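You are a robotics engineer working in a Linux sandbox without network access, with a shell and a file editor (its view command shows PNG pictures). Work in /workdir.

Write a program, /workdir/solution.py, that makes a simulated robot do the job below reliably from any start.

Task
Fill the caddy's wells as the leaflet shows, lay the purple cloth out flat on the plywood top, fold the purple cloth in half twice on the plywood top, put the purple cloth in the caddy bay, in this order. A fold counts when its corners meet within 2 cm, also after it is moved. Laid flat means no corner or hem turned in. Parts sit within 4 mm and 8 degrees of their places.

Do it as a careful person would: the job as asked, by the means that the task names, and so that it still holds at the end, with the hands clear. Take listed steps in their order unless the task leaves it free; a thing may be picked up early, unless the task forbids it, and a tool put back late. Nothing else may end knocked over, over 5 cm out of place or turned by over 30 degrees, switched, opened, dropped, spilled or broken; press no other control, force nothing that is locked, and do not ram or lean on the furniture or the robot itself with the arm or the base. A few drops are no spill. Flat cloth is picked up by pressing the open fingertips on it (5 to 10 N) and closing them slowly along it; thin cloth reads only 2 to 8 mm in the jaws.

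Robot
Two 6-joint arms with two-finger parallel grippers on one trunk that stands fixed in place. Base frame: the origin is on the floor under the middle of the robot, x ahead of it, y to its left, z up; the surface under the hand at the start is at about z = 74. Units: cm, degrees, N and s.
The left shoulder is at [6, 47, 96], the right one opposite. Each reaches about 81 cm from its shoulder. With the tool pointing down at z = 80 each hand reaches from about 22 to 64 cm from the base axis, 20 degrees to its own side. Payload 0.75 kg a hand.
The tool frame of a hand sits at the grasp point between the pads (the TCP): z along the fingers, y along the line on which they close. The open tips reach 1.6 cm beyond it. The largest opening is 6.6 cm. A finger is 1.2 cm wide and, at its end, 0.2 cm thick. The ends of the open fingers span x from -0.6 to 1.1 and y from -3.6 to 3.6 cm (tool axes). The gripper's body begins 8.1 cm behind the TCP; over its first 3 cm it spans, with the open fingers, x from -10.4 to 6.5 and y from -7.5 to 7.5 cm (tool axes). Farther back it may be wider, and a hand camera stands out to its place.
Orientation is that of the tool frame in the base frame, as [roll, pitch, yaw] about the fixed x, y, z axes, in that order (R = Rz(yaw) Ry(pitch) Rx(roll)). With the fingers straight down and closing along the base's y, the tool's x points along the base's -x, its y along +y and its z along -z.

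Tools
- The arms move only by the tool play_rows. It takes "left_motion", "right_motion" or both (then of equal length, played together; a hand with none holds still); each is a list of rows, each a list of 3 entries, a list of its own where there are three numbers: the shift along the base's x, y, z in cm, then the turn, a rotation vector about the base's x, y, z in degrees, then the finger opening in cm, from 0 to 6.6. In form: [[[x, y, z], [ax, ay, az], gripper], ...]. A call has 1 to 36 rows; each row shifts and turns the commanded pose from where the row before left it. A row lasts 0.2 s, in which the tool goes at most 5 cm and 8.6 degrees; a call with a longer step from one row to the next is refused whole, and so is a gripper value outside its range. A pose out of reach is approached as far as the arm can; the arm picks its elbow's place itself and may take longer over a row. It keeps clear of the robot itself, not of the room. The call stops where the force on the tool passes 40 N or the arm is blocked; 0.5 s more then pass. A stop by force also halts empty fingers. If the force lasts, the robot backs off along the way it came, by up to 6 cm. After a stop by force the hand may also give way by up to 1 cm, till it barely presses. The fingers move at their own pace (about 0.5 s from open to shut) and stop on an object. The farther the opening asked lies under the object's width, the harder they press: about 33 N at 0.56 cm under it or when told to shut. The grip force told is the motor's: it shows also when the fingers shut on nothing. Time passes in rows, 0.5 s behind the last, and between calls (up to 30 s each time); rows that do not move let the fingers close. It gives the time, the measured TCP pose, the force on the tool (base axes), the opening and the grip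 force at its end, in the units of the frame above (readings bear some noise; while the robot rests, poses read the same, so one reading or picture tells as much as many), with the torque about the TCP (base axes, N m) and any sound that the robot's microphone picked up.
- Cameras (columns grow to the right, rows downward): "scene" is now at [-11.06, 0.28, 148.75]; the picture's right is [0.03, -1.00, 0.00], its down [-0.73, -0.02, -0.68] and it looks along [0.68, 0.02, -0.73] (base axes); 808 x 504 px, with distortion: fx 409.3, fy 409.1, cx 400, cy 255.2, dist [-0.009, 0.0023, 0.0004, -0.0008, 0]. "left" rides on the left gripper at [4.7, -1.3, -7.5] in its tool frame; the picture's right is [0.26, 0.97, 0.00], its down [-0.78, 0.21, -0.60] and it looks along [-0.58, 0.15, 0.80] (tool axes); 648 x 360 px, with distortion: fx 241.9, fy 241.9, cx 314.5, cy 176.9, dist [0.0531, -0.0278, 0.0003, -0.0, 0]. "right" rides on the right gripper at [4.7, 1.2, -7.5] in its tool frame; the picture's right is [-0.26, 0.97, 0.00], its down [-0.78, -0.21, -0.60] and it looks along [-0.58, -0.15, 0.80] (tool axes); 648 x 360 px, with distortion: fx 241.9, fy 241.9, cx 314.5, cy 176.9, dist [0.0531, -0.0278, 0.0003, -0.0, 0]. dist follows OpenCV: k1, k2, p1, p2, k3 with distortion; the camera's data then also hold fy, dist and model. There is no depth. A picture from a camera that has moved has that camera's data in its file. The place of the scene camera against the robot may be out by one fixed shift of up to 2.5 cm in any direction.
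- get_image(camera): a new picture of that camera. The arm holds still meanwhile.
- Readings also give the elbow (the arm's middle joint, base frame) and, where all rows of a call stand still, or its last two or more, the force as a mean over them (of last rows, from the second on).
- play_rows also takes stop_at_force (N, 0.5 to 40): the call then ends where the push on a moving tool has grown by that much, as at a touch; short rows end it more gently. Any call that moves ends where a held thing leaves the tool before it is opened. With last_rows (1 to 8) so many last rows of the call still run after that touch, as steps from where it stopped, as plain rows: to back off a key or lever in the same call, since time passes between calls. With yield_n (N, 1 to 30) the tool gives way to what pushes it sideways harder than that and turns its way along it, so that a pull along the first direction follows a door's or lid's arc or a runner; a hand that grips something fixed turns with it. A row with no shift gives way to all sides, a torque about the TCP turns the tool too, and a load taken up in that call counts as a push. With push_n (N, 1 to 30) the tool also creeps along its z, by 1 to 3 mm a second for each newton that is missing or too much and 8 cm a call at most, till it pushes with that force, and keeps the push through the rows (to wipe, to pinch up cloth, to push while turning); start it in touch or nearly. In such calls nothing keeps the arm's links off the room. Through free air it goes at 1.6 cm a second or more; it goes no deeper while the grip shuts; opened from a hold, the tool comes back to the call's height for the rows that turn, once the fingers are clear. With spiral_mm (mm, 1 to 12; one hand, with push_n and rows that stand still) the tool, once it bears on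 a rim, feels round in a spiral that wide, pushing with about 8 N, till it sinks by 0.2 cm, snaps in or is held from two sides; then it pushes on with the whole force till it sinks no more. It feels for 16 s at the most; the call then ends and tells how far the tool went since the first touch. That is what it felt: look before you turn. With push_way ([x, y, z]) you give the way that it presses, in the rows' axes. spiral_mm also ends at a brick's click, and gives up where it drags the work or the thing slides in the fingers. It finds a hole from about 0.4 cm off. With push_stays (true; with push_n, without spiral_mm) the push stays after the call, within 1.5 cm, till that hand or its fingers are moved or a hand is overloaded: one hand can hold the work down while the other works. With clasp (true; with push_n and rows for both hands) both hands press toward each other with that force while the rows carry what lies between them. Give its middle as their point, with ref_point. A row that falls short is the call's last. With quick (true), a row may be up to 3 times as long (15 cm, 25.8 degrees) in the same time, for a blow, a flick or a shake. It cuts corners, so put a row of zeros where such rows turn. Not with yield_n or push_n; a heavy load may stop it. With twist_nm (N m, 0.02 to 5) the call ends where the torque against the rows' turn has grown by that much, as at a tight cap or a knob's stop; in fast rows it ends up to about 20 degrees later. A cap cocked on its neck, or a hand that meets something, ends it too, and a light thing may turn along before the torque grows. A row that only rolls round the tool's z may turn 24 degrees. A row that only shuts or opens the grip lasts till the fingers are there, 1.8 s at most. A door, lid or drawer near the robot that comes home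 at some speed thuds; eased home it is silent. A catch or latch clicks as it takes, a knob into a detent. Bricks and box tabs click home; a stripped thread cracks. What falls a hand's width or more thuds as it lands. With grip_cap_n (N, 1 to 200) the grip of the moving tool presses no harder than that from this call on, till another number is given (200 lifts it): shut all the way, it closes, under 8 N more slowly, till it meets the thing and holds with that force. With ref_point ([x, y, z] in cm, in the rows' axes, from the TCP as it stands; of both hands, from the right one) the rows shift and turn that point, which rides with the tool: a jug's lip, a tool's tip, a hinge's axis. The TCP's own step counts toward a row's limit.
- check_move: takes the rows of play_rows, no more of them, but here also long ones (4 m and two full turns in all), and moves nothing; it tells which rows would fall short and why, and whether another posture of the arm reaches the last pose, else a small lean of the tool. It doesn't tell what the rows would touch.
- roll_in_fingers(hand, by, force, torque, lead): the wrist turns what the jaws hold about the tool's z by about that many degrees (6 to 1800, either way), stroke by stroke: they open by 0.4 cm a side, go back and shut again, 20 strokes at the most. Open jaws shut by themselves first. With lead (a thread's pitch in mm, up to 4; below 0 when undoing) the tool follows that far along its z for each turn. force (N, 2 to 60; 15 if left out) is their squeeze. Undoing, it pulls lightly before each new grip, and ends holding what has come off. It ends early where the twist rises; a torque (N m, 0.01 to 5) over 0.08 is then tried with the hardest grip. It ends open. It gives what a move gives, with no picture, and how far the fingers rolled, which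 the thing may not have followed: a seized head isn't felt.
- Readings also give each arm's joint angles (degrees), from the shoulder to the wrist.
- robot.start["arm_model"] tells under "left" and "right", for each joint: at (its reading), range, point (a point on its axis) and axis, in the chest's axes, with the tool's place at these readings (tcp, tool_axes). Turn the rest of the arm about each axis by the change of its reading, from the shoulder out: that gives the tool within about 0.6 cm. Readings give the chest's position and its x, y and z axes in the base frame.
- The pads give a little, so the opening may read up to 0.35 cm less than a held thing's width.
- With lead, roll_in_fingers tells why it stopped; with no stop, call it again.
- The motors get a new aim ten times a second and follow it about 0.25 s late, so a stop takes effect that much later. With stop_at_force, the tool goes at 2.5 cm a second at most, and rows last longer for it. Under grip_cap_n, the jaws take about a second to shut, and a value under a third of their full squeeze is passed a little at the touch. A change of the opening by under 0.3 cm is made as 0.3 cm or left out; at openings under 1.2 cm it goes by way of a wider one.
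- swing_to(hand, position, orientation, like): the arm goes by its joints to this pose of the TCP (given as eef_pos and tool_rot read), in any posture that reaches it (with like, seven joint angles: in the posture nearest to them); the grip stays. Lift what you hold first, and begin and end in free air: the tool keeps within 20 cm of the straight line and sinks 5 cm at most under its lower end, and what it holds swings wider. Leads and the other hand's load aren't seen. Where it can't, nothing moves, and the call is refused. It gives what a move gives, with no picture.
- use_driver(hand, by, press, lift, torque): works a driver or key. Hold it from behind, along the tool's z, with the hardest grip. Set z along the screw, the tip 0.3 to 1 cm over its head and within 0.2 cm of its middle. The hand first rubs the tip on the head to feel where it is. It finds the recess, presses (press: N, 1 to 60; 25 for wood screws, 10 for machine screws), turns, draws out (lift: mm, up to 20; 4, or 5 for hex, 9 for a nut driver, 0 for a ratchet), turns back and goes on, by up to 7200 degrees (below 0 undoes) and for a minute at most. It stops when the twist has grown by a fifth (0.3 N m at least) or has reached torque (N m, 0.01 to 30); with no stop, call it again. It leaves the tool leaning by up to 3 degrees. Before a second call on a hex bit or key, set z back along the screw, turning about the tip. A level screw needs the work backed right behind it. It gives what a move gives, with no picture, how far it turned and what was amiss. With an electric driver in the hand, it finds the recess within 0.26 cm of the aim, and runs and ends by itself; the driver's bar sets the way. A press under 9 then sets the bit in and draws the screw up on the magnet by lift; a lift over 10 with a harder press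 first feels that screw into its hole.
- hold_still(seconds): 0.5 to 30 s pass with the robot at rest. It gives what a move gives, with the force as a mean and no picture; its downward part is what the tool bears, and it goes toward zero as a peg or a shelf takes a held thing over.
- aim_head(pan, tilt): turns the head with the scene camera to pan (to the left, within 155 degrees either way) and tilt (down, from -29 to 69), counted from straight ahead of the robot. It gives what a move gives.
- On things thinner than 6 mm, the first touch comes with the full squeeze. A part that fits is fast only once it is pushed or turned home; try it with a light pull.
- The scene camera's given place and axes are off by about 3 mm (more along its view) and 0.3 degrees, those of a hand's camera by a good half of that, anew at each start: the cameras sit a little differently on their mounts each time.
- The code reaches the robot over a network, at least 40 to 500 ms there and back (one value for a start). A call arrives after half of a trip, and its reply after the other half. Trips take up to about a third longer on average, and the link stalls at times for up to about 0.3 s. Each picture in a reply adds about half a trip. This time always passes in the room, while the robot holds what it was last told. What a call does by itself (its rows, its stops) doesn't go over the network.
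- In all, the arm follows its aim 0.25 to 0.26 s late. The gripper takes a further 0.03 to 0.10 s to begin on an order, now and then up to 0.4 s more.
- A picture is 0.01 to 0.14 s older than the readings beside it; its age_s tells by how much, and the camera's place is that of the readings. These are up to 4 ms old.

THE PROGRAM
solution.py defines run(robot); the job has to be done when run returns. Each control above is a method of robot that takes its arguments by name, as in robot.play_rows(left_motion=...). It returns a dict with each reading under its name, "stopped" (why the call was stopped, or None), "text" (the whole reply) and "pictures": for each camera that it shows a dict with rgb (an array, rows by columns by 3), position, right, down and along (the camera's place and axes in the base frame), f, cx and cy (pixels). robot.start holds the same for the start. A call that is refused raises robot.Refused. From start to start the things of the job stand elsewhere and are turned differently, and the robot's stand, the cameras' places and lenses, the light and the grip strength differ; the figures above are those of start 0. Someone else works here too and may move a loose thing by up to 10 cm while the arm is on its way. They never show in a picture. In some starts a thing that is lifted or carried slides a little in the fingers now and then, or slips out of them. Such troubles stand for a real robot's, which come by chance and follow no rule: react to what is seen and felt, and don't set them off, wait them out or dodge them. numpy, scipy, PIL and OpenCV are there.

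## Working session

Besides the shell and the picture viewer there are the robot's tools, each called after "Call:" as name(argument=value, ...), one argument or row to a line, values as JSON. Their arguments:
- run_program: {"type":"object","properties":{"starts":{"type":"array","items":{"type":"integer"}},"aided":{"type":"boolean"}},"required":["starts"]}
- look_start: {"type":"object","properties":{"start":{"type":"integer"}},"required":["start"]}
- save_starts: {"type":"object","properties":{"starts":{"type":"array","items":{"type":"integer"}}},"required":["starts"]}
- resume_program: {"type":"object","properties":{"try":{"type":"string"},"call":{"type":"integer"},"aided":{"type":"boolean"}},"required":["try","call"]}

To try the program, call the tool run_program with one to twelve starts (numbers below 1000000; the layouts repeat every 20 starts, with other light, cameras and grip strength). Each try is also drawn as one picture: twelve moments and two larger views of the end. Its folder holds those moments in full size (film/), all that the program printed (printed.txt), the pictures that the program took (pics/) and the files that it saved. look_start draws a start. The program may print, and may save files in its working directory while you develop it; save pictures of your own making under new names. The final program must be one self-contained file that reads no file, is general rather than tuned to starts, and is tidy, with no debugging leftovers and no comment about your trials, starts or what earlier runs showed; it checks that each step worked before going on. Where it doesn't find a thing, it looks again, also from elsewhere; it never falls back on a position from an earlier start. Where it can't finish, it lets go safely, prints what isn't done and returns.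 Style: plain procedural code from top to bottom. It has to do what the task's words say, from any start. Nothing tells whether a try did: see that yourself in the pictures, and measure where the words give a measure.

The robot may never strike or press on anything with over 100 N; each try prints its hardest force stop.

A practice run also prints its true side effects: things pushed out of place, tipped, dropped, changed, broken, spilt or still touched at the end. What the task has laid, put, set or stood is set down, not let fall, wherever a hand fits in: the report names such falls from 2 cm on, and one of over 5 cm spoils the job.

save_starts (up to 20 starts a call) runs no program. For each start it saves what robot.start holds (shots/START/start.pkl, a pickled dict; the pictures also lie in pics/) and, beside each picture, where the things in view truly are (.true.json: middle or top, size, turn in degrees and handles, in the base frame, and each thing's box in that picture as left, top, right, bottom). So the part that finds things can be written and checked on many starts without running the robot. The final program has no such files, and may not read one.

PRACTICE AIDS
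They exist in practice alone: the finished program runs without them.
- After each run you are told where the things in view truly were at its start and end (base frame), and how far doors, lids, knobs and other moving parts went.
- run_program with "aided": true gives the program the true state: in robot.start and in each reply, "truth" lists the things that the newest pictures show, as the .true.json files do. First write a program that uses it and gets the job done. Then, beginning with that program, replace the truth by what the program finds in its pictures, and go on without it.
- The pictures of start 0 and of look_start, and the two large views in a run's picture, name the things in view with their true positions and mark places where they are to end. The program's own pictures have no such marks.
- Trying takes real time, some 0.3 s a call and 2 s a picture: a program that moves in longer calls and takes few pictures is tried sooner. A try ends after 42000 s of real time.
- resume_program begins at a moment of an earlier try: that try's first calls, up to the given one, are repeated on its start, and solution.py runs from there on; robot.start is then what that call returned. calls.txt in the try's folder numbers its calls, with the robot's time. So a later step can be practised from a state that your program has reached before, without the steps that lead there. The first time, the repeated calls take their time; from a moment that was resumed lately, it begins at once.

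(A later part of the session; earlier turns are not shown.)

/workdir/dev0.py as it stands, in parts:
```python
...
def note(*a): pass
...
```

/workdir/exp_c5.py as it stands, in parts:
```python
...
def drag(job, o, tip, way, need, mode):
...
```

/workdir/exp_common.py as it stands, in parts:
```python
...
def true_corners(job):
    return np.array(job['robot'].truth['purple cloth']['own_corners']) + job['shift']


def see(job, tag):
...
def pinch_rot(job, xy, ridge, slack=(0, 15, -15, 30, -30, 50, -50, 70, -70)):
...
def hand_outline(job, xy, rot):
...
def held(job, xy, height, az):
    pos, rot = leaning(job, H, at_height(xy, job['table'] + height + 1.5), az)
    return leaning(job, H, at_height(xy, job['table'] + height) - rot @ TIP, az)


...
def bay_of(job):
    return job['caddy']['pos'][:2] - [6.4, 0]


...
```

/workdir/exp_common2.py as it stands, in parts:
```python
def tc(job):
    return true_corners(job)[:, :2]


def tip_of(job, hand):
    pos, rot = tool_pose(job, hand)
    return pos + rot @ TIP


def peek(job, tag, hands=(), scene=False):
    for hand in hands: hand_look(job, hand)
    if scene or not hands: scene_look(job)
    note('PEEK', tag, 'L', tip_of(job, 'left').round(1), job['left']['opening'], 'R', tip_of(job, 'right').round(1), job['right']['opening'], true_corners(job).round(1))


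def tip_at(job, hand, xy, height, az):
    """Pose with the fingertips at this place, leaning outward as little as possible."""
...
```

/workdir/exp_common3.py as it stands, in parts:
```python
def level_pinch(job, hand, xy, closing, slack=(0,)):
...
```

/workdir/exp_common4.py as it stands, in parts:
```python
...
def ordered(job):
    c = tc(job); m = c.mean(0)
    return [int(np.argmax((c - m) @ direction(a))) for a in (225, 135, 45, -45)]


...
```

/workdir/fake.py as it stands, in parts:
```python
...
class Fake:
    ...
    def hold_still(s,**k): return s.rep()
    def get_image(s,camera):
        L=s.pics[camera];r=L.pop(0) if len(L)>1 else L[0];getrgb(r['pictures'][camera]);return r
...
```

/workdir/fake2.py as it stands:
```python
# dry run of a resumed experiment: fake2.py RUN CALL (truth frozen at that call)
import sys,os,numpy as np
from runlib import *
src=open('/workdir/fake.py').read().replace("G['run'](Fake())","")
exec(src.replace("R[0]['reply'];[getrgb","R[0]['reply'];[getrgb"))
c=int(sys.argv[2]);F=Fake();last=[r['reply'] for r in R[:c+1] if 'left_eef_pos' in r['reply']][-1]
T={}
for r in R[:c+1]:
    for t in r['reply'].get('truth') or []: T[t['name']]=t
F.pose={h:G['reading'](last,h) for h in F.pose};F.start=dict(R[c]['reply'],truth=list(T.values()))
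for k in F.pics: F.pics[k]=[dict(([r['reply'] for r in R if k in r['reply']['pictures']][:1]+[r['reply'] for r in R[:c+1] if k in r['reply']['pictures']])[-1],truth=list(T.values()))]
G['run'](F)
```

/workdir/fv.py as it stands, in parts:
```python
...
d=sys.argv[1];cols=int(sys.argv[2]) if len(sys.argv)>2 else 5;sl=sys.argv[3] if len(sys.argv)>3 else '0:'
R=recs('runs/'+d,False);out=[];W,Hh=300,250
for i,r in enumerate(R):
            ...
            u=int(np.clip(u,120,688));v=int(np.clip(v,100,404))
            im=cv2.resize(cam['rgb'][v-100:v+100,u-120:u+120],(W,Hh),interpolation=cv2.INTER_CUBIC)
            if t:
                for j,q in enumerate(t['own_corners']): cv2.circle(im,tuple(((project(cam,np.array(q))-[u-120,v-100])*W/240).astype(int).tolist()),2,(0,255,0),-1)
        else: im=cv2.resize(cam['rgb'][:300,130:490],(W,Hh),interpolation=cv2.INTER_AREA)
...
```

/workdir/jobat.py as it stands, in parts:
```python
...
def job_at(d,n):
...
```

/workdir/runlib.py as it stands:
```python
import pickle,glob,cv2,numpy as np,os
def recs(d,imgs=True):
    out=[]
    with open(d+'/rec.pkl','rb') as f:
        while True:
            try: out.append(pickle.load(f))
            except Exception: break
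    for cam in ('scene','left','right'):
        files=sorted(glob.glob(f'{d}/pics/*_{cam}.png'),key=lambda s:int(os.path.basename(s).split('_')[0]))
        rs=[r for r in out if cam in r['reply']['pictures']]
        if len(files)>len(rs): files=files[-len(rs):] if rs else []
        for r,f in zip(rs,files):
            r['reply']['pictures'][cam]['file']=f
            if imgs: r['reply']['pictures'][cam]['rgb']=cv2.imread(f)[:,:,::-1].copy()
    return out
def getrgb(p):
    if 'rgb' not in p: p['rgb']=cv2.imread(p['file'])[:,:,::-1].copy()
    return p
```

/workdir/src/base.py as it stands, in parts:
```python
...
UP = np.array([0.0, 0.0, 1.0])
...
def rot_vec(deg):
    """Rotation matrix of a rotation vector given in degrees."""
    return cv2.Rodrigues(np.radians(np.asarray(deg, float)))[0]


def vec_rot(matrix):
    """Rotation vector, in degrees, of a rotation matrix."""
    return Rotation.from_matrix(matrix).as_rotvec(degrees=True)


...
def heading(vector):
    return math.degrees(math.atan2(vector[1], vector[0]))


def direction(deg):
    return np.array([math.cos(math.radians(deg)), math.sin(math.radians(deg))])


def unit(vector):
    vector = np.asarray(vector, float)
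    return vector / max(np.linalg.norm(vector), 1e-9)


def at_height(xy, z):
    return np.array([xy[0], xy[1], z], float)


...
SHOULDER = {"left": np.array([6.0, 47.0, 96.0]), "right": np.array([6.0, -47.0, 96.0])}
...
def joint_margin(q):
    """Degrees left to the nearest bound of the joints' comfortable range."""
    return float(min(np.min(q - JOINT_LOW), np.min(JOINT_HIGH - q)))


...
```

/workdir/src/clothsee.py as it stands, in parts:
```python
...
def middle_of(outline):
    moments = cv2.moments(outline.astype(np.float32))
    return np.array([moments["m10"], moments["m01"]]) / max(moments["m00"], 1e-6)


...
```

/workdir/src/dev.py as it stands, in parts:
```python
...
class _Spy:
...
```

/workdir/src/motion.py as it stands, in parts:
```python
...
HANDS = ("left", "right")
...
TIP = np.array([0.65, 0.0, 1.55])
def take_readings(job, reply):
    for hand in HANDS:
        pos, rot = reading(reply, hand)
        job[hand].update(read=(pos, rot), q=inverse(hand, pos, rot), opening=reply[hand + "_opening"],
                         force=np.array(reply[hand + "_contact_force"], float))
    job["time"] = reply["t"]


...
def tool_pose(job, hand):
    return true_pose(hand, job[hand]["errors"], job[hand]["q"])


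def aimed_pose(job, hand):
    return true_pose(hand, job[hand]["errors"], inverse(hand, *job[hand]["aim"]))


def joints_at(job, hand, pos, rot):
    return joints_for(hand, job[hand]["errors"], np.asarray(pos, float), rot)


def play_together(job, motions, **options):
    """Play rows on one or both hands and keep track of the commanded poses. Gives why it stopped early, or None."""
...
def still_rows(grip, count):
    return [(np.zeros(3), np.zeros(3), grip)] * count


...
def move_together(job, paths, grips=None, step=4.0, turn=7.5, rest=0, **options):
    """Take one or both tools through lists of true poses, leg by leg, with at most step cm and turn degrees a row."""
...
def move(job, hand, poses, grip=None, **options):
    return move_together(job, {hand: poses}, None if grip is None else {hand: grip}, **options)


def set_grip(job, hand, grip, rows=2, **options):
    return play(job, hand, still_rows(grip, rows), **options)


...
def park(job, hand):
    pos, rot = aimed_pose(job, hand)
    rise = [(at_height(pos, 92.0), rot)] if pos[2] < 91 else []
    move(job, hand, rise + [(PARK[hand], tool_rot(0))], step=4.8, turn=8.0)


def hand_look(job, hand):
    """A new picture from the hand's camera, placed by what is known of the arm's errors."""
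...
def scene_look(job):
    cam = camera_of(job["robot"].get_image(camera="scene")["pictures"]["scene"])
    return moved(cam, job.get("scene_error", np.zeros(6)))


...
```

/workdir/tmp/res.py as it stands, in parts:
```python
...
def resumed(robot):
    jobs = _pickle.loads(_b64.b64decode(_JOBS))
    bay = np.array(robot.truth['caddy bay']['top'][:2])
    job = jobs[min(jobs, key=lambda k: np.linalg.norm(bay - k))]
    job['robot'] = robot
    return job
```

```bash
cd /workdir && grep -v '^left_\|^le$' runs/017_start1/log.txt | cut -c1-250 && python3 fv.py 017_start1 5
```

```text
[4 199 12] SEE align open 1.0 area 0.98 top 74.7 [[35.8, 3.7, 74.7], [32.1, 32.7, 74.1], [61.2, 36.9, 74.1], [64.9, 7.6, 74.7]] sides [29.4, 29.2, 29.4, 29.5]
[4 199 12] align [48.48, 20.33] 8.0 2.92 (array([37.64681284,  5.95047588]), array([-4.95134034, -0.6958655 ]), (array([45.29789294, 18.10680858]), np.float64(0.5622065119052095), 45.0))
[10 210 55] SEE align open 1.0 area 0.98 top 74.7 [[32.0, 3.6, 74.7], [31.1, 32.8, 74.1], [60.5, 34.2, 74.1], [61.4, 4.7, 74.7]] sides [29.4, 29.2, 29.4, 29.5]
[10 210 56] align [46.26, 19.0] 2.0 2.92 None
[10 210 56] level pinch right [46.7, 5.19] 25.78 (83.75639005177675, 32)
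[10 210 56] level pinch left [45.86, 32.54] 1.89 (-88.24360994822325, 0)
[14 215 75] PEEK down L [44.4, 32.3, 74.1] 6.02 R [46.6, 4.6, 74.7] 6.02 [[32.2, 3.4, 74.5], [31.1, 32.8, 74.1], [60.5, 34.2, 74.1], [61.4, 4.7, 74.7]]
[15 227 220] STOPPED ['right', 'left'] stopped in row 7 (left hand): the held thing left the tool; the commanded pose is now the measured one [(array([46.5,  5.1, 76.5]), array([-5.5, -5.6,  1.2])), (array([44.6, 31.5, 75.6]), array([ 0.6, -0.6,  2.2
[15 227 220] t: 227.4
left
[17 227 225] PEEK pinched L [44.5, 32.2, 74.1] 1.26 R [46.6, 5.2, 74.7] 1.01 [[34.6, 3.3, 74.4], [33.3, 33.1, 74.1], [57.9, 35.2, 74.1], [60.5, 5.5, 74.8]]
[18 230 258] go [[38, 45], [7, 9]] 0.28 0.32 None
[20 230 263] PEEK hang L [47.2, 32.2, 89.1] 0.28 R [49.7, 5.3, 88.2] 0.32 [[48.2, 4.8, 75.6], [45.3, 33.9, 77.5], [46.1, 34.5, 76.2], [51.3, 5.6, 74.4]]
[21 234 300] go [[24, 19], [2, 3]] 0.28 0.32 None
[24 234 306] PEEK laid L [31.6, 31.9, 76.5] 0.28 R [34.0, 4.7, 76.8] 0.32 [[44.0, 4.1, 74.1], [38.2, 30.4, 74.2], [44.1, 34.9, 74.1], [47.5, 5.3, 74.6]]
[26 238 327] go [[20, 22, 34], [5, 10, 11]] 1.99 1.99 None
[29 238 332] PEEK left L [28.3, 32.0, 85.7] 1.99 R [30.8, 4.3, 84.8] 1.99 [[44.0, 4.1, 74.1], [38.2, 30.5, 74.1], [44.1, 34.9, 74.1], [47.5, 5.3, 74.6]]
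[32 243 345] SEE fold1 open 0.56 area 0.53 top 76.3 [[44.0, 4.1, 74.1], [38.2, 30.5, 74.1], [44.1, 34.9, 74.1], [47.5, 5.3, 74.6]] sides [3.7, 27.0, 7.4, 29.8]
```

View /workdir/tmp/a.png

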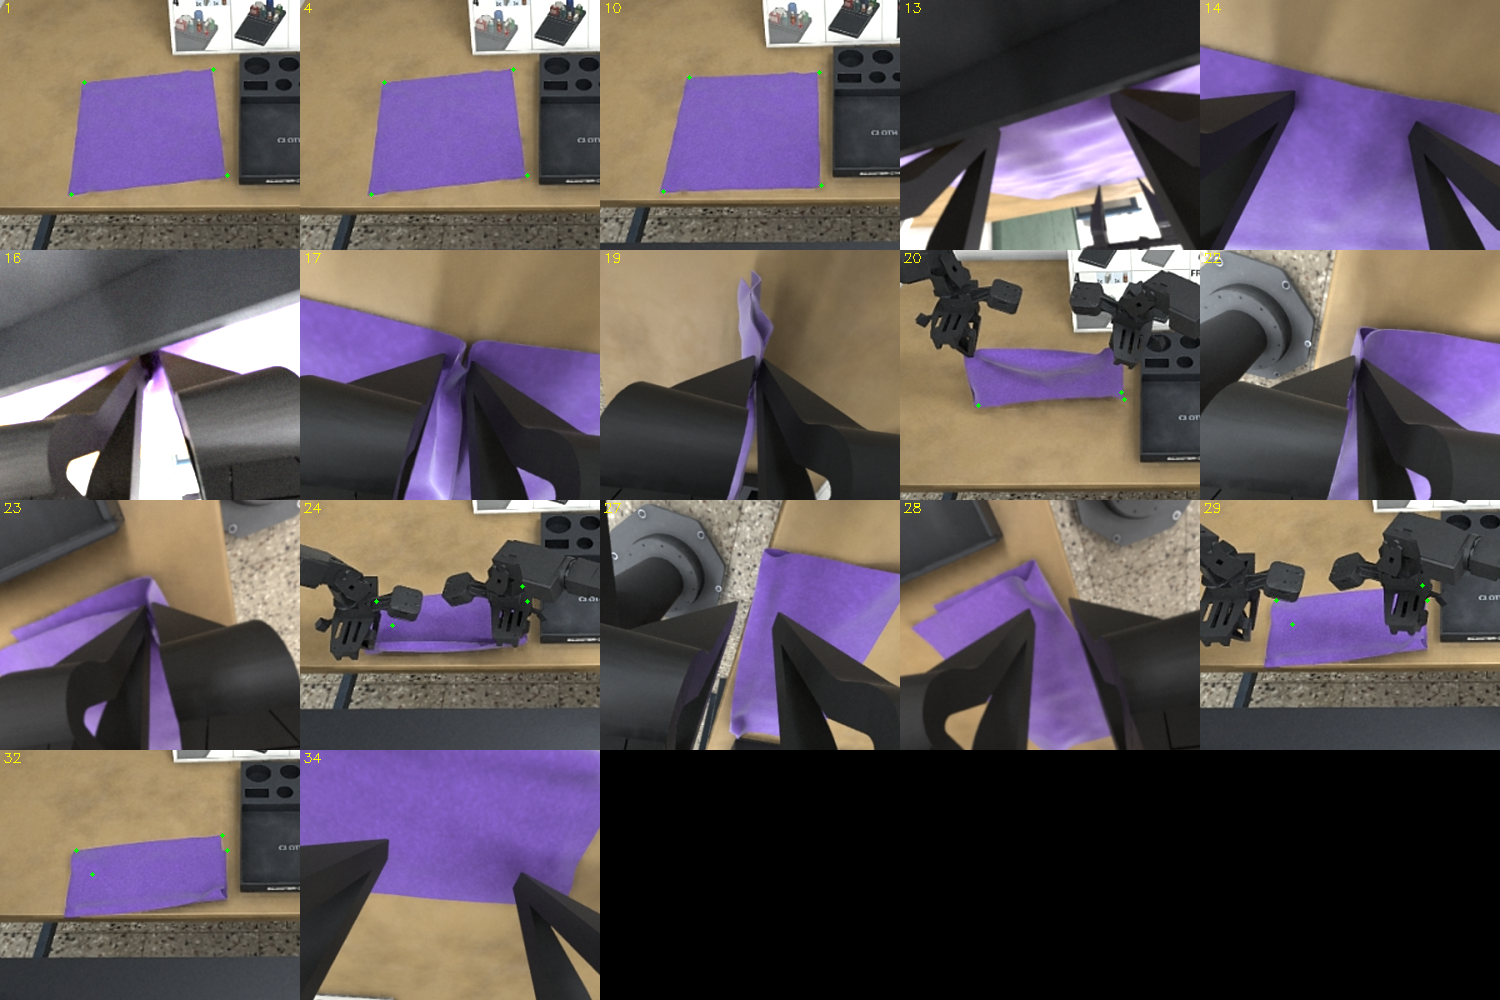

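```bash
cd /workdir
python3 jobat.py 017_start1:34
cat > exp_f6.py <<'EOF'


def slide(job, xy, end, force, az=None, opening=0):
    rot, az0 = pinch_rot(job, xy, heading(end - xy))
    az = az0 if az is None else az
    a, b = held(job, xy, 0.4, az), held(job, end, 0.4, az)
    move(job, H, [(a[0] + 5 * UP, a[1])], grip=opening, step=4.5)
    move(job, H, [(a[0] + 2 * UP, a[1]), a], grip=opening, step=2.5, rest=1)
    c0 = true_corners(job); p0 = tip_of(job, H); t0 = job['time']
    if force:
        move(job, H, [a, a, b], step=1.5, rest=1, push_n=force, push_way=[0, 0, -1])
    else:
        move(job, H, [(a[0] - 0.5 * UP, a[1]), (b[0] - 0.5 * UP, b[1])], step=1.5, rest=2)
    hand_look(job, H)
    note('SLIDE', force, p0, 'by', tip_of(job, H) - p0, 'F', job[H]['force'], 'moved', (true_corners(job) - c0)[:, :2].round(1), job['time'] - t0)
    pos, rot = tool_pose(job, H)
    move(job, H, [(pos + 5 * UP, rot)])


def run(robot):
    robot = _Spy(robot)
    robot.get_image(camera='scene')
    job = resumed(robot)
    take_readings(job, robot.hold_still(seconds=0.5))
    X = np.array([1.0, 0])
    c = tc(job); p = c[0] + [-2, 2.5]
    slide(job, p, p + 5 * X, 3)
    c = tc(job); p = c[2] + [-2.5, -2.5]
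    slide(job, p, p + 5 * X, 8)
    c = tc(job); p = c[0] + [-2, 2.5]
    slide(job, p, p + 5 * X, 18)
    o = see(job, 'a')
    m = middle_of(o)
    slide(job, m + [2, 0], m + [8, 0], 25)
    o = see(job, 'b')
    m = middle_of(o)
    slide(job, m + [-3, -11], m + [-7, -11], 5)
    slide(job, m + [-3, 11], m + [-7, 11], 5)
    o = see(job, 'c')
    hand_outline(job, middle_of(o), pinch_rot(job, middle_of(o), 0)[0])
EOF
./mk.sh tmp/res.py exp_common.py exp_common2.py exp_common3.py exp_common4.py exp_f6.py;python3 fake2.py 017_start1 34 2>&1 | tail -5
```

```text
017_start1 resume at call 148 {'name': 'purple cloth', 'centre': [38.1, 18.1, 74.3], 'corners': [[47.8, 4.5, 74.6], [44.4, 34.1, 74.1], [29.4, 32.0, 74.3], [32.6, 2.7, 74.9]], 'top_z': 76.3, 'own_corners': [[44.3, 3.3, 74.1], [38.5, 29.7, 74.1], [44.4, 34.1, 74.1], [47.8, 4.5, 74.6]], 'lies_open': 0.56}
1467 solution.py
```

Call:
resume_program(
  try="017_start1",
  call=148,
  aided=true,
)

```text
start 1: the program ran to its end; ended at 311 s after 40 calls; force stops 0; side effects: none; picture: runs/018_start1/film.png
truly, at the start (base frame, cm): wax tin middle [49.6, -29.5, 76.4], turned -86.0 degrees; pocket lube can middle [69.6, -33.7, 79.6], turned -148.0 degrees; tyre sealant bottle middle [36.4, -26.4, 78.6], turned -109.0 degrees; chrome polish bottle middle [53.6, -41.4, 78.9], turned -84.0 degrees; visor spray bottle middle [41.5, -46.8, 79.0], turned -127.0 degrees; touch-up paint bottle middle [40.9, -34.1, 77.4], turned -115.0 degrees; spare bulb case middle [65.3, -26.2, 76.9], turned -170.0 degrees; purple cloth middle [45.6, 29.3, 76.3], its own corners [[40.9, 27.5, 74.1], [48.2, 20.4, 74.1], [40.1, 25.0, 78.2], [50.5, 41.7, 74.3]], 21% lying open; plywood top top [66.0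, 0.0, 74.0], turned -90.0 degrees; caddy bay top [44.6, -10.0, 74.4], turned -90.0 degrees
truly, at the end (base frame, cm): wax tin middle [49.6, -29.5, 76.4], turned -86.0 degrees; pocket lube can middle [69.6, -33.7, 79.6], turned -148.0 degrees; tyre sealant bottle middle [36.4, -26.4, 78.6], turned -109.0 degrees; chrome polish bottle middle [53.6, -41.4, 78.9], turned -84.0 degrees; visor spray bottle middle [41.5, -46.8, 79.0], turned -127.0 degrees; touch-up paint bottle middle [40.9, -34.1, 77.4], turned -115.0 degrees; spare bulb case middle [65.3, -26.2, 76.9], turned -170.0 degrees; purple cloth middle [46.1, 15.3, 74.3], its own corners [[51.3, 0.5, 74.1], [46.4, 25.3, 74.1], [52.9, 31.0, 74.1], [55.3, 1.4, 74.6]], 56% lying open; plywood top top [66.0, 0.0, 74.0], turned -90.0 degrees; caddy bay top [44.6, -10.0, 74.4], turned -90.0 degrees; care kit caddy middle [51.0, -10.0, 75.5], turned -90.0 degrees; leaflet middle [80.8, -4.3, 87.3], turned -88.0 degrees
```

```bash
cd /workdir && cat runs/018_start1/log.txt | cut -c1-250 && python3 fv.py 018_start1 6
```

```text
[6 252 294] SLIDE 3 [42.49, 6.58, 74.68] by [4.42, -0.66, -0.5] F [-18.1, 16.8, 9.3] moved [[4.5, -0.7], [0.8, -1.5], [0.2, -1.0], [4.5, -0.1]] 2.0
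[11 258 326] SLIDE 8 [42.29, 31.87, 74.53] by [4.66, -0.18, -0.43] F [-13.0, 3.9, 10.5] moved [[-0.7, -0.7], [3.2, -0.9], [4.7, -0.4], [-0.5, -1.3]] 2.0
[16 268 370] SLIDE 18 [46.3, 5.79, 74.15] by [4.25, -1.67, 0.03] F [-15.5, 11.8, 18.3] moved [[4.3, -1.6], [1.6, -2.3], [0.9, -1.6], [4.3, -1.3]] 2.0
[19 275 388] SEE a open 0.55 area 0.52 top 76.6 [[52.6, 2.1, 74.1], [43.8, 25.8, 74.1], [49.7, 32.1, 74.1], [56.0, 3.7, 74.6]] sides [3.8, 25.3, 8.6, 29.1]
[23 281 424] SLIDE 25 [48.19, 17.82, 74.13] by [5.72, -1.59, -0.07] F [-18.9, 8.9, 24.7] moved [[1.3, -0.3], [5.7, -1.7], [5.8, -1.7], [0.7, -1.7]] 2.0
[26 286 455] SEE b open 0.52 area 0.5 top 76.8 [[54.6, 1.3, 74.1], [49.8, 25.1, 74.1], [55.7, 31.4, 74.1], [58.6, 2.0, 74.6]] sides [4.1, 24.3, 8.6, 29.5]
[30 295 510] SLIDE 5 [47.92, 6.12, 74.14] by [-3.25, 0.92, -0.03] F [4.6, -1.4, 9.2] moved [[-3.3, 0.0], [-0.3, 0.2], [0.6, -0.8], [-3.8, -0.7]] 1.8
[35 304 575] SLIDE 5 [46.1, 26.23, 74.09] by [-3.0, 0.15, 0.05] F [11.9, -4.5, 8.9] moved [[0.0, 0.0], [-2.9, 0.4], [-3.4, 1.1], [0.4, 0.7]] 1.8
[38 308 595] SEE c open 0.56 area 0.53 top 76.0 [[51.0, 1.3, 74.1], [46.1, 26.1, 74.1], [52.6, 31.8, 74.1], [55.0, 2.2, 74.6]] sides [4.1, 25.3, 8.6, 29.7]
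```

View /workdir/tmp/a.png

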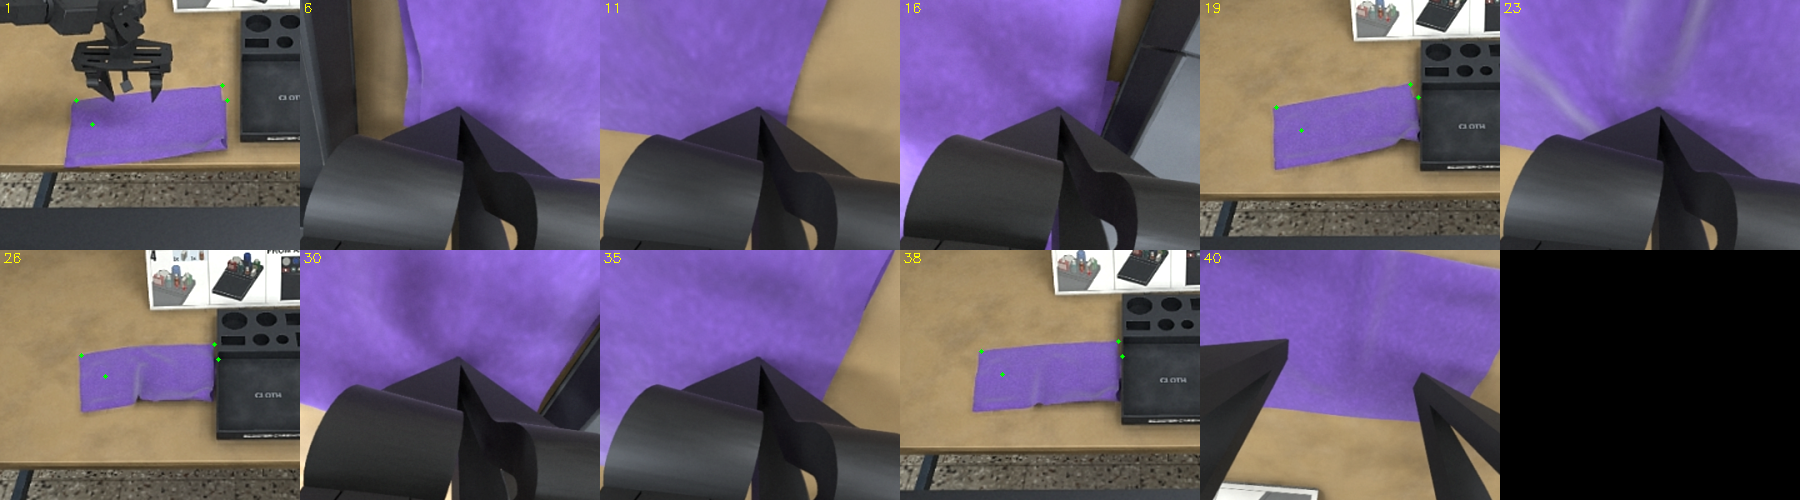

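```bash
cd /workdir
cat > t12.py <<'EOF'
import sys,numpy as np
from jobat import job_at
from runlib import *
d=sys.argv[1]
job,truth,call=job_at(d,2)
G={};exec(compile(open('runs/%s/solution.py'%d).read(),'s.py','exec'),G)
R=recs('runs/'+d,False)
for i in range(int(sys.argv[2]),int(sys.argv[3])):
    r=R[i]['reply']
    if 'left_eef_pos' not in r: continue
    for h in ('left','right'):
        p,rot=G['reading'](r,h);q=G['inverse'](h,p,rot);p,rot=G['true_pose'](h,job[h]['errors'],q)
        print(i,h,(p+rot@G['TIP']).round(2),'roll %.1f'%np.degrees(np.arcsin(rot[2,1])),'q',q.round(0),r[h+'_contact_force'],r[h+'_ft_torque'],r[h+'_opening'],r[h+'_gripper_force'],r['t'])
print(R[int(sys.argv[3])-1]['reply']['text'])
EOF
python3 t12.py 017_start1 11 16
```

```text
11 left [44.49 32.24 77.52] roll -0.2 q [ 24.  29. 103.  -3.  48. -62.] [3.0, -1.2, 4.4] [0.11, 0.27, 0.03] 5.98 0.0 213.7
11 right [46.    2.96 77.51] roll 0.4 q [ 46.  54.  62.  25.  40. -61.] [-10.7, -10.5, 3.9] [-0.2, 0.19, 0.17] 5.98 0.1 213.7
12 left [44.53 32.24 74.1 ] roll 0.0 q [ 24.  34. 103.  -4.  43. -61.] [2.6, -0.9, 13.5] [0.08, 0.69, 0.07] 6.02 1.3 214.8
12 right [46.54  4.78 74.78] roll 0.1 q [ 47.  60.  56.  25.  39. -60.] [-12.1, -11.4, 8.6] [0.08, 0.2, 0.07] 6.02 0.5 214.8
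15 left [44.55 32.17 74.09] roll 0.0 q [ 24.  34. 103.  -3.  43. -62.] [0.6, -0.6, 2.2] [0.09, 0.12, -0.02] 1.26 0.1 227.4
15 right [46.59  5.36 74.82] roll -0.4 q [ 47.  61.  55.  26.  38. -60.] [-5.5, -5.6, 1.2] [0.24, -0.12, -0.15] 1.01 0.8 227.4
t: 227.4
left_eef_pos: [45.02, 30.4, 75.72]
left_tool_rot: [178.5, -1.9, 91.4]
left_contact_force: [0.6, -0.6, 2.2]
left_mean force: [-2.55, 1.13, 10.25]
left_ft_torque: [0.09, 0.12, -0.02]
left_opening: 1.26
left_gripper_force: 0.1
left_joint angles: [24.2, 33.9, 0.0, 102.9, -3.5, 42.7, -61.9]
left_elbow: [25.8, 38.1, 117.6]
right_eef_pos: [46.78, 4.66, 75.79]
right_tool_rot: [-171.3, 31.9, -87.1]
right_contact_force: [-5.5, -5.6, 1.2]
right_mean force: [-6.43, -6.83, 10.31]
right_ft_torque: [0.24, -0.12, -0.15]
right_opening: 1.01
right_gripper_force: 0.8
right_joint angles: [47.0, 60.8, 0.0, 54.7, 25.9, 38.1, -60.2]
right_elbow: [25.82, -25.69, 105.39]
left joints allow a turn about the tool's z of: [110.0, -230.0]
right joints allow a turn about the tool's z of: [230.0, -110.0]
chest position: [-0.02, -0.02, 95.99]
chest axes: [[1.0, 0.0, 0.0001], [0.0, 1.0, 0.0001], [-0.0001, -0.0001, 1.0]]
head pan, tilt: [0.1, 48.9]
stopped in row 7 (left hand): the held thing left the tool; the commanded pose is now the measured one
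```

```bash
cd /workdir && python3 jobat.py 017_start1:10 && cat > exp_common5.py <<'EOF'


def resync(job, hands, gain=1.0):
    for h in hands:
        (pos, rot), (at, turn) = job[h]['aim'], job[h]['read']
        job[h]['aim'] = (pos + gain * (at - pos), rot_vec(gain * vec_rot(turn @ rot.T)) @ rot)


def grip_rows(start, end, count):
    return [(np.array([0, 0, 0.011 * (-1) ** k]), np.zeros(3), g) for k, g in enumerate(np.linspace(start, end, count + 1)[1:])]


def surely(job, motions):
    for _ in range(3):
        stopped = play_together(job, motions)
        if not stopped: break
        motions = {h: still_rows(rows[-1][2], 1) for h, rows in motions.items()}


def press_pinch(job, poses, opening, depth, far=True):
    if far:
        move_together(job, {h: [(p - r[:, 2] * 9 + UP, r), (p - r[:, 2] * 1.5 + 1.5 * UP, r)] for h, (p, r, _) in poses.items()}, {h: opening for h in poses}, step=4.5, turn=8, rest=3)
    else:
        move_together(job, {h: [(p - r[:, 2] * 1.5 + 1.5 * UP, r)] for h, (p, r, _) in poses.items()}, {h: opening for h in poses}, step=2.5, rest=3)
    note('off', [(tool_pose(job, h)[0] - aimed_pose(job, h)[0]).round(1) for h in poses])
    resync(job, poses, 0.8)
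    move_together(job, {h: [(p + 0.8 * UP, r), (p - depth * UP, r)] for h, (p, r, _) in poses.items()}, step=1.0, rest=2)
    c0 = tc(job)
    note('pressed', [((tool_pose(job, h)[0] - poses[h][0]).round(1), job[h]['force']) for h in poses])
    surely(job, {h: grip_rows(opening, 0, 8) + grip_rows(0, 0, 2) for h in poses})
    scene_look(job)
    note('GATHER', depth, (tc(job) - c0).round(1), [(job[h]['opening'], job[h]['force'], (tool_pose(job, h)[0] - poses[h][0]).round(1)) for h in poses])


def travel(job, pairs, **options):
    for _ in range(4):
        stopped = move_together(job, {h: [p[h] for p in pairs] for h in pairs[0]}, **options)
        if not stopped: break
        h = next(iter(pairs[0])); here = tool_pose(job, h)[0]; pts = [p[h][0] for p in pairs]
        k = int(np.argmin([np.linalg.norm(p - here) for p in pts]))
        pairs = pairs[min(k + (k + 1 < len(pts) and np.linalg.norm(pts[k + 1] - here) < np.linalg.norm(pts[k + 1] - pts[k])), len(pts) - 1):]
    note('travel', [[round(joint_margin(joints_at(job, h, *p[h]))) for p in pairs] for h in pairs[0]], job['left']['opening'], job['right']['opening'], stopped)


def keep_tilt(job, hand, xy, height, rot):
    """Tips at this place with the pinch's orientation, leaning farther outward only as reach demands."""
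    tip = at_height(xy, job['table'] + height)
    outward = at_height(unit(tip[:2] - SHOULDER[hand][:2]), 0)
    best = (-np.inf,)
    for lean in sorted(range(-30, 60, 3), key=abs):
        turned_rot = rot_vec(np.cross(outward, UP) * lean) @ rot
        pos = tip - turned_rot @ TIP
        margin = joint_margin(joints_at(job, hand, pos, turned_rot))
        if margin > 2: return pos, turned_rot
        if margin > best[0]: best = (margin, pos, turned_rot)
    return best[1:]
EOF
cat > exp_f7.py <<'EOF'


def run(robot):
    robot = _Spy(robot)
    robot.get_image(camera='scene')
    job = resumed(robot)
    take_readings(job, robot.hold_still(seconds=0.5))
    resync(job, HANDS)
    for trial, depth in enumerate((1.6, 1.0, 1.6)):
        a, b, e, d = ordered(job); c = tc(job)
        r, l = (c[a] + c[d]) / 2, (c[b] + c[e]) / 2
        line = unit(l - r); way = heading(line) + 90
        r, l = r + line * 1.0, l - line * 1.0
        poses = {'right': level_pinch(job, 'right', r, way, (0, -8)), 'left': level_pinch(job, 'left', l, way)}
        poses['right'] = (poses['right'][0] + 0.4 * UP,) + poses['right'][1:]
        press_pinch(job, poses, 6.0, depth, trial == 0)
        if trial < 2:
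            c0 = tc(job)
            surely(job, {h: grip_rows(1, 6.0, 6) + grip_rows(6, 6, 2) for h in poses})
            peek(job, 'spread')
    r, l = tip_of(job, 'right')[:2] - line * 0.4, tip_of(job, 'left')[:2] + line * 0.4

    def both(s, z):
        return {h: keep_tilt(job, h, p + direction(way) * s, z, poses[h][1]) for h, p in (('right', r), ('left', l))}
    travel(job, [both(0, 5.5)], step=2, rest=2)
    peek(job, 'tent', HANDS, True)
    travel(job, [both(0, 16), both(-9, 16), both(-7, 11.5)], step=2.5, rest=2)
    peek(job, 'hang', HANDS, True)
    travel(job, [both(1, 9), both(11, 4), both(14, 2.6)], step=2.0, rest=2)
    peek(job, 'laid', HANDS, True)
    travel(job, [both(14.5, 1.2)], step=2.0, rest=1)
    play_together(job, {h: still_rows(2.0, 2) for h in HANDS})
    travel(job, [both(15, 3.4), both(16, 6), both(16, 10)], step=2.0, rest=1)
    play_together(job, {h: still_rows(6.6, 2) for h in HANDS})
    peek(job, 'left', HANDS, True)
    move(job, 'right', [tip_at(job, 'right', (30, -25), 25, 40)], step=4.8, turn=8)
    job['o'] = see(job, 'fold1')
EOF
./mk.sh tmp/res.py exp_common.py exp_common2.py exp_common3.py exp_common4.py exp_common5.py exp_f7.py;python3 fake2.py 017_start1 10 2>&1 | tail -5; grep travel /tmp/log.txt
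```

```text
017_start1 resume at call 124 {'name': 'purple cloth', 'centre': [46.7, 17.9, 74.1], 'corners': [[61.7, 3.9, 74.7], [60.8, 33.4, 74.1], [31.4, 32.0, 74.1], [32.3, 2.8, 74.7]], 'top_z': 74.7, 'own_corners': [[32.3, 2.8, 74.7], [31.4, 32.0, 74.1], [60.8, 33.4, 74.1], [61.7, 3.9, 74.7]], 'lies_open': 1.0}
1520 solution.py
[19 41 0] travel [[10], [37]] 0.2 0.2 None
[23 46 0] travel [[15, 9, 4], [48, 31, 33]] 0.2 0.2 None
[27 52 0] travel [[15, 12, 7], [41, 24, 19]] 0.2 0.2 None
[31 53 0] travel [[5], [16]] 0.2 0.2 None
[33 56 0] travel [[7, 8, 13], [20, 24, 33]] 2.0 2.0 None
```

Call:
resume_program(
  try="017_start1",
  call=124,
  aided=true,
)

```text
start 1: the program ran to its end; ended at 281 s after 40 calls; force stops 0; side effects: none; picture: runs/019_start1/film.png
truly, at the start (base frame, cm): wax tin middle [49.6, -29.5, 76.4], turned -86.0 degrees; pocket lube can middle [69.6, -33.7, 79.6], turned -148.0 degrees; tyre sealant bottle middle [36.4, -26.4, 78.6], turned -109.0 degrees; chrome polish bottle middle [53.6, -41.4, 78.9], turned -84.0 degrees; visor spray bottle middle [41.5, -46.8, 79.0], turned -127.0 degrees; touch-up paint bottle middle [40.9, -34.1, 77.4], turned -115.0 degrees; spare bulb case middle [65.3, -26.2, 76.9], turned -170.0 degrees; purple cloth middle [45.6, 29.3, 76.3], its own corners [[40.9, 27.5, 74.1], [48.2, 20.4, 74.1], [40.1, 25.0, 78.2], [50.5, 41.7, 74.3]], 21% lying open; plywood top top [66.0, 0.0, 74.0], turned -90.0 degrees; caddy bay top [44.6, -10.0, 74.4], turned -90.0 degrees
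truly, at the end (base frame, cm): wax tin middle [49.6, -29.5, 76.4], turned -86.0 degrees; pocket lube can middle [69.6, -33.7, 79.6], turned -148.0 degrees; tyre sealant bottle middle [36.4, -26.4, 78.6], turned -109.0 degrees; chrome polish bottle middle [53.6, -41.4, 78.9], turned -84.0 degrees; visor spray bottle middle [41.5, -46.8, 79.0], turned -127.0 degrees; touch-up paint bottle middle [40.9, -34.1, 77.4], turned -115.0 degrees; spare bulb case middle [65.3, -26.2, 76.9], turned -170.0 degrees; purple cloth middle [37.6, 17.4, 74.2], its own corners [[45.8, 2.8, 74.1], [43.0, 32.3, 74.1], [42.0, 33.4, 74.1], [46.2, 4.0, 74.8]], 52% lying open; plywood top top [66.0, 0.0, 74.0], turned -90.0 degrees; caddy bay top [44.6, -10.0, 74.4], turned -90.0 degrees; care kit caddy middle [51.0, -10.0, 75.5], turned -90.0 degrees
```

```bash
cd /workdir && cat runs/019_start1/log.txt | sed 's/array//g; s/  */ /g' | cut -c1-230 && sed -i 's/cam\[.rgb.\]\[:300,130:490\]/cam["rgb"][:,60:590]/; s/W,Hh=300,250/W,Hh=300,220/; s/v-100:v+100/v-88:v+88/; s/\[u-120,v-100\]/[u-120,v-88]/' fv.py && python3 fv.py 019_start1 6 3:
```

```text
[2 211 64] level pinch right [46.7, 5.19] 25.78 (83.75639005177675, 32)
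[2 211 64] level pinch left [45.86, 32.54] 1.89 (-88.24360994822325, 0)
[3 215 73] off [([-0.3, -0.3, -0.4]), ([0.2, 0.1, 0.6])]
[4 218 86] pressed [(([0.6, 0.3, 0.1]), ([-8.5, -9.8, 14.8])), (([0.2, 0. , 0.1]), ([-8.6, 3.5, 31. ]))]
[6 225 177] GATHER 1.6 [[2.8, -0.1], [2.8, 0.1], [-2.1, 0.2], [-2.6, -0.1]] [(0.49, ([ 4.4, 5.4, 10.4]), ([0.5, 0.8, 0.1])), (0.8, ([-8.7, 3.2, 26.8]), ([ 0.5, -0.4, 0. ]))]
[8 233 268] PEEK spread L [47.1, 32.3, 74.2] 5.95 R [47.7, 5.7, 74.8] 5.98 [[34.2, 2.8, 74.5], [31.7, 32.2, 74.1], [59.3, 34.7, 74.1], [61.8, 5.8, 74.7]]
[8 233 268] level pinch right [47.95, 5.33] 64.42 (86.90187989136831, 32)
[8 233 268] level pinch left [45.62, 32.49] 1.79 (-85.09812010863169, 0)
[9 235 283] off [([-0.5, -0.5, -2.3]), ([-0.4, 0.2, -0.9])]
[10 237 295] pressed [(([0.5, 0.3, 0.8]), ([-8.9, -8.9, 4.6])), (([ 0.3, -0.1, 0.1]), ([ 1.2, 0.9, 11.4]))]
[12 240 335] GATHER 1.0 [[-0.6, 1.1], [2.7, 1.5], [-1.4, 0.5], [0.1, 0.3]] [(0.0, ([-16.1, -14.9, 4.5]), ([0.5, 0.4, 0.8])), (0.84, ([-7. , 2.2, 7.7]), ([ 0.3, -0.2, 0.1]))]
[14 244 350] PEEK spread L [46.1, 32.3, 74.2] 5.98 R [48.5, 5.7, 75.3] 5.98 [[32.6, 2.8, 74.5], [30.9, 32.0, 74.1], [58.4, 34.6, 74.1], [61.6, 5.5, 74.7]]
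[14 244 350] level pinch right [47.05, 5.18] 41.87 (86.80430582833651, 32)
[14 244 350] level pinch left [44.77, 32.34] 1.78 (-85.19569417166349, 0)
[15 245 356] off [([ 0.3, 0.1, -0.1]), ([ 0.1, 0.1, -0.2])]
[16 247 363] pressed [(([0.3, 0.1, 0.2]), ([-13., -13., 7.])), (([ 0.4, -0.2, 0.1]), ([-2.9, 2.5, 18. ]))]
[18 260 462] GATHER 1.6 [[2.5, -0.3], [1.8, 0.2], [-1.7, 0.6], [-0.8, 0.3]] [(0.21, ([1.7, 1. , 2.1]), ([0.4, 0.2, 0.1])), (0.28, ([-6.9, 2.9, 15. ]), ([ 0.5, -0.4, 0.1]))]
[19 262 477] travel [[7], [37]] 0.28 0.21 None
[22 262 483] PEEK tent L [44.7, 32.1, 79.2] 0.28 R [47.3, 4.9, 78.9] 0.21 [[35.7, 2.7, 74.5], [33.7, 32.3, 74.1], [54.4, 35.3, 74.1], [59.0, 6.0, 74.7]]
[23 265 506] travel [[7, 5, 7], [48, 33, 34]] 0.28 0.21 None
[26 265 512] PEEK hang L [52.6, 32.8, 86.1] 0.28 R [55.1, 6.1, 87.3] 0.21 [[55.4, 4.8, 74.1], [53.0, 33.5, 74.1], [53.6, 34.5, 74.4], [58.2, 5.9, 74.6]]
[27 269 544] travel [[12, 15, 10], [41, 24, 19]] 0.28 0.21 None
[30 269 552] PEEK laid L [31.3, 31.1, 77.4] 0.28 R [33.8, 3.8, 77.2] 0.21 [[45.7, 3.6, 74.1], [42.7, 33.1, 74.1], [41.7, 34.2, 74.1], [46.0, 4.8, 74.8]]
[31 271 563] travel [[8], [16]] 0.28 0.21 None
[33 274 590] travel [[9, 11, 15], [20, 25, 33]] 1.99 2.03 None
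[37 276 596] PEEK left L [29.1, 31.1, 84.4] 6.61 R [32.0, 3.6, 84.5] 6.58 [[45.5, 3.6, 74.1], [42.7, 33.1, 74.1], [41.7, 34.2, 74.1], [45.9, 4.8, 74.8]]
[40 281 608] SEE fold1 open 0.52 area 0.5 top 76.0 [[45.5, 3.6, 74.1], [42.7, 33.1, 74.1], [41.7, 34.2, 74.1], [45.9, 4.8, 74.8]] sides [1.4, 29.6, 1.5, 29.7]
```

View /workdir/tmp/a.png

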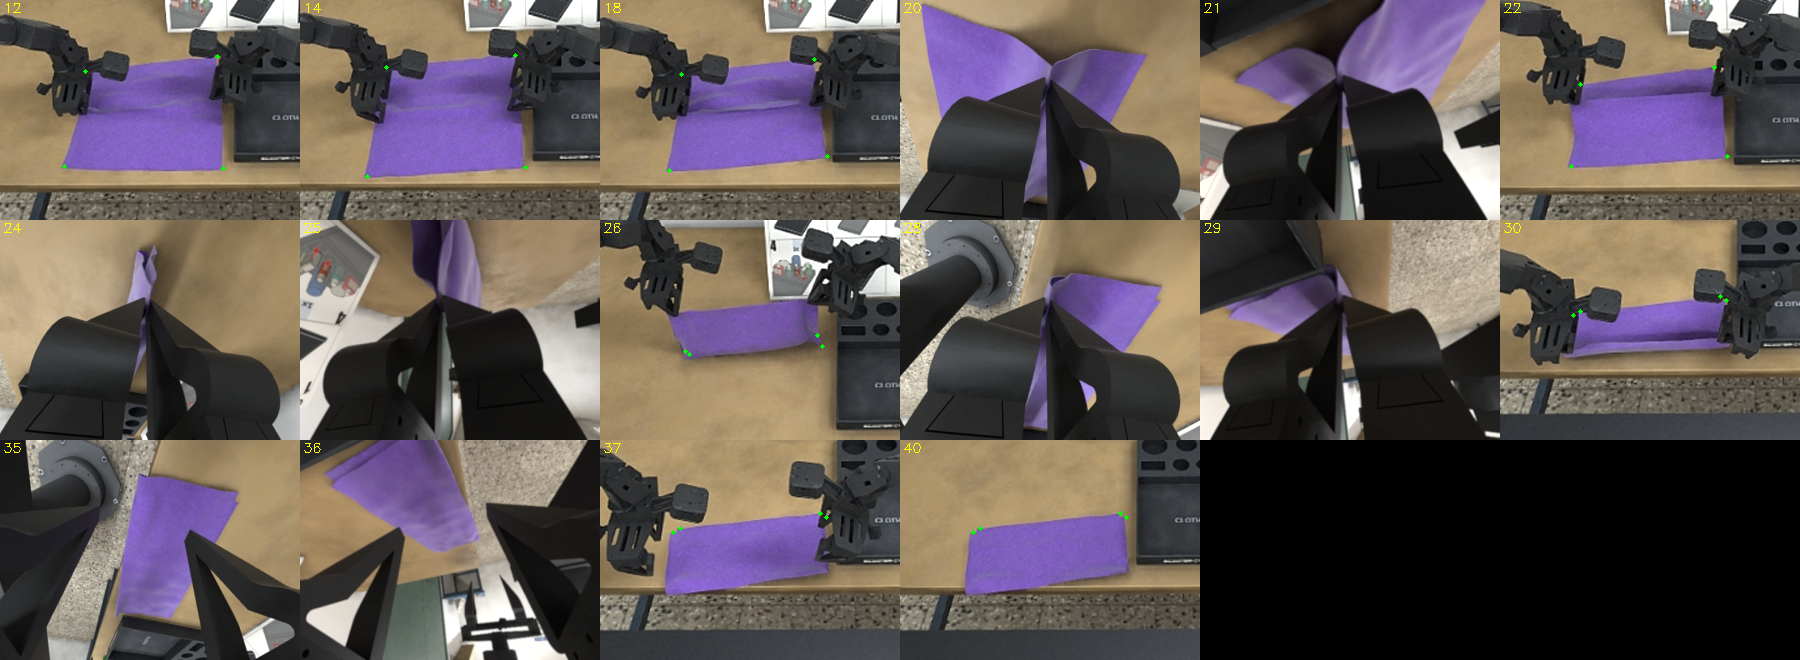

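```bash
cd /workdir
python3 jobat.py 019_start1:40 && cat > exp_f8.py <<'EOF'


def gaps(job, tag):
    c = true_corners(job)
    note('GAPS', tag, [round(float(np.linalg.norm(c[i] - c[j])), 1) for i, j in ((0, 3), (1, 2), (0, 1), (2, 3), (0, 2), (1, 3))], c.round(1))


def to_bay(job):
    o = see(job, 'before bay'); gaps(job, 'fold2')
    hand_outline(job, middle_of(o), pinch_rot(job, middle_of(o), 0)[0])
    park(job, 'left')
    bay = bay_of(job); m = middle_of(o)
    edge = o[np.abs(o[:, 0] - m[0]) < 2][:, 1].min()
    xy = np.array([m[0], max(edge + 2.0, bay[1] + 13.6)])
    R = 'right'
    pose = level_pinch(job, R, xy, 180, (0, -8, -16))
    move(job, R, [(pose[0] + [0, -8, 14], pose[1])], step=4.5, turn=8)
    press_pinch(job, {R: (pose[0] + 0.4 * UP,) + pose[1:]}, 6.0, 1.5)
    at = lambda x, y, z: {R: tip_at(job, R, bay + [x, y], z, pose[2])}
    x0, y0 = xy - bay
    travel(job, [at(x0, y0, 8), at(0, 9, 9), at(0, 2, 7)], step=2, rest=1)
    peek(job, 'over', [R], True)
    travel(job, [at(0, -6.5, 4.5), at(0, -7, 2.0)], step=2, rest=1)
    peek(job, 'in', [R], True)
    surely(job, {R: grip_rows(0.5, 3.5, 3) + grip_rows(3.5, 3.5, 2)})
    travel(job, [at(0, -7, 12)], step=2, rest=1)
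    set_grip(job, R, 6.6, 1)
    peek(job, 'left', [R])
    park(job, R)
    peek(job, 'end'); gaps(job, 'bay')


def run(robot):
    robot = _Spy(robot)
    robot.get_image(camera='scene')
    job = resumed(robot)
    take_readings(job, robot.hold_still(seconds=0.5))
    resync(job, HANDS)
    c = tc(job); order = np.argsort(c[:, 1])
    right, left = c[order[:2]].mean(0), c[order[2:]].mean(0)
    along = unit(right - left); across = direction(heading(along) - 90)
    xy = (right + left) / 2 + across * 7.2
    pose = level_pinch(job, H, xy, heading(along))
    press_pinch(job, {H: pose}, 6.0, 1.1)
    at = lambda p, z: {H: keep_tilt(job, H, p, z, pose[1])}
    travel(job, [at(xy, 5.5)], step=2, rest=2)
    peek(job, 'tent', [H], True)
    end = bay_of(job) + [0, 13.0]
    travel(job, [at(xy, 16.5), at(end - along * 26, 16.5), at(end - along * 24, 11.5)], step=2.5, rest=2)
    peek(job, 'hang', [H], True)
    travel(job, [at(end - along * 14, 9), at(end - along * 4, 4), at(end - along, 2.4), at(end, 1.0)], step=2.0, rest=2)
    peek(job, 'laid', [H], True)
    surely(job, {H: grip_rows(0.5, 2.5, 3) + grip_rows(2.5, 2.5, 2)})
    travel(job, [at(end + along * 0.5, 3.4), at(end + along * 1.5, 6), at(end + along * 1.5, 10)], step=2.0, rest=1)
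    to_bay(job)
EOF
./mk.sh tmp/res.py exp_common.py exp_common2.py exp_common3.py exp_common4.py exp_common5.py exp_f8.py;python3 fake2.py 019_start1 40 2>&1 | tail -5; grep 'travel\|level\|short' /tmp/log.txt
```

```text
019_start1 resume at call 164 {'name': 'purple cloth', 'centre': [37.6, 17.4, 74.2], 'corners': [[45.8, 2.8, 74.1], [42.0, 33.4, 74.1], [28.6, 31.0, 73.2], [32.5, 1.8, 74.6]], 'top_z': 76.0, 'own_corners': [[45.8, 2.8, 74.1], [43.0, 32.3, 74.1], [42.0, 33.4, 74.1], [46.2, 4.0, 74.8]], 'lies_open': 0.52}
1538 solution.py
[2 0 0] level pinch left [36.83, 18.11] 1.6 (6.77755561343065, 0)
[7 8 0] travel [[37]] 0.2 6.6 None
[10 11 0] travel [[47, 52, 45]] 0.2 6.6 None
[13 14 0] travel [[33, 14, 6, 5]] 0.2 6.6 None
[17 17 0] travel [[6, 3, 8]] 2.5 6.6 None
[22 24 0] level pinch right [37.05, 4.73] 7.24 (90.0, 12)
[28 33 0] travel [[9, 8, 17]] 6.6 0.2 None
[31 35 0] travel [[26, 24]] 6.6 0.2 None
[35 37 0] travel [[34]] 6.6 3.5 None
```

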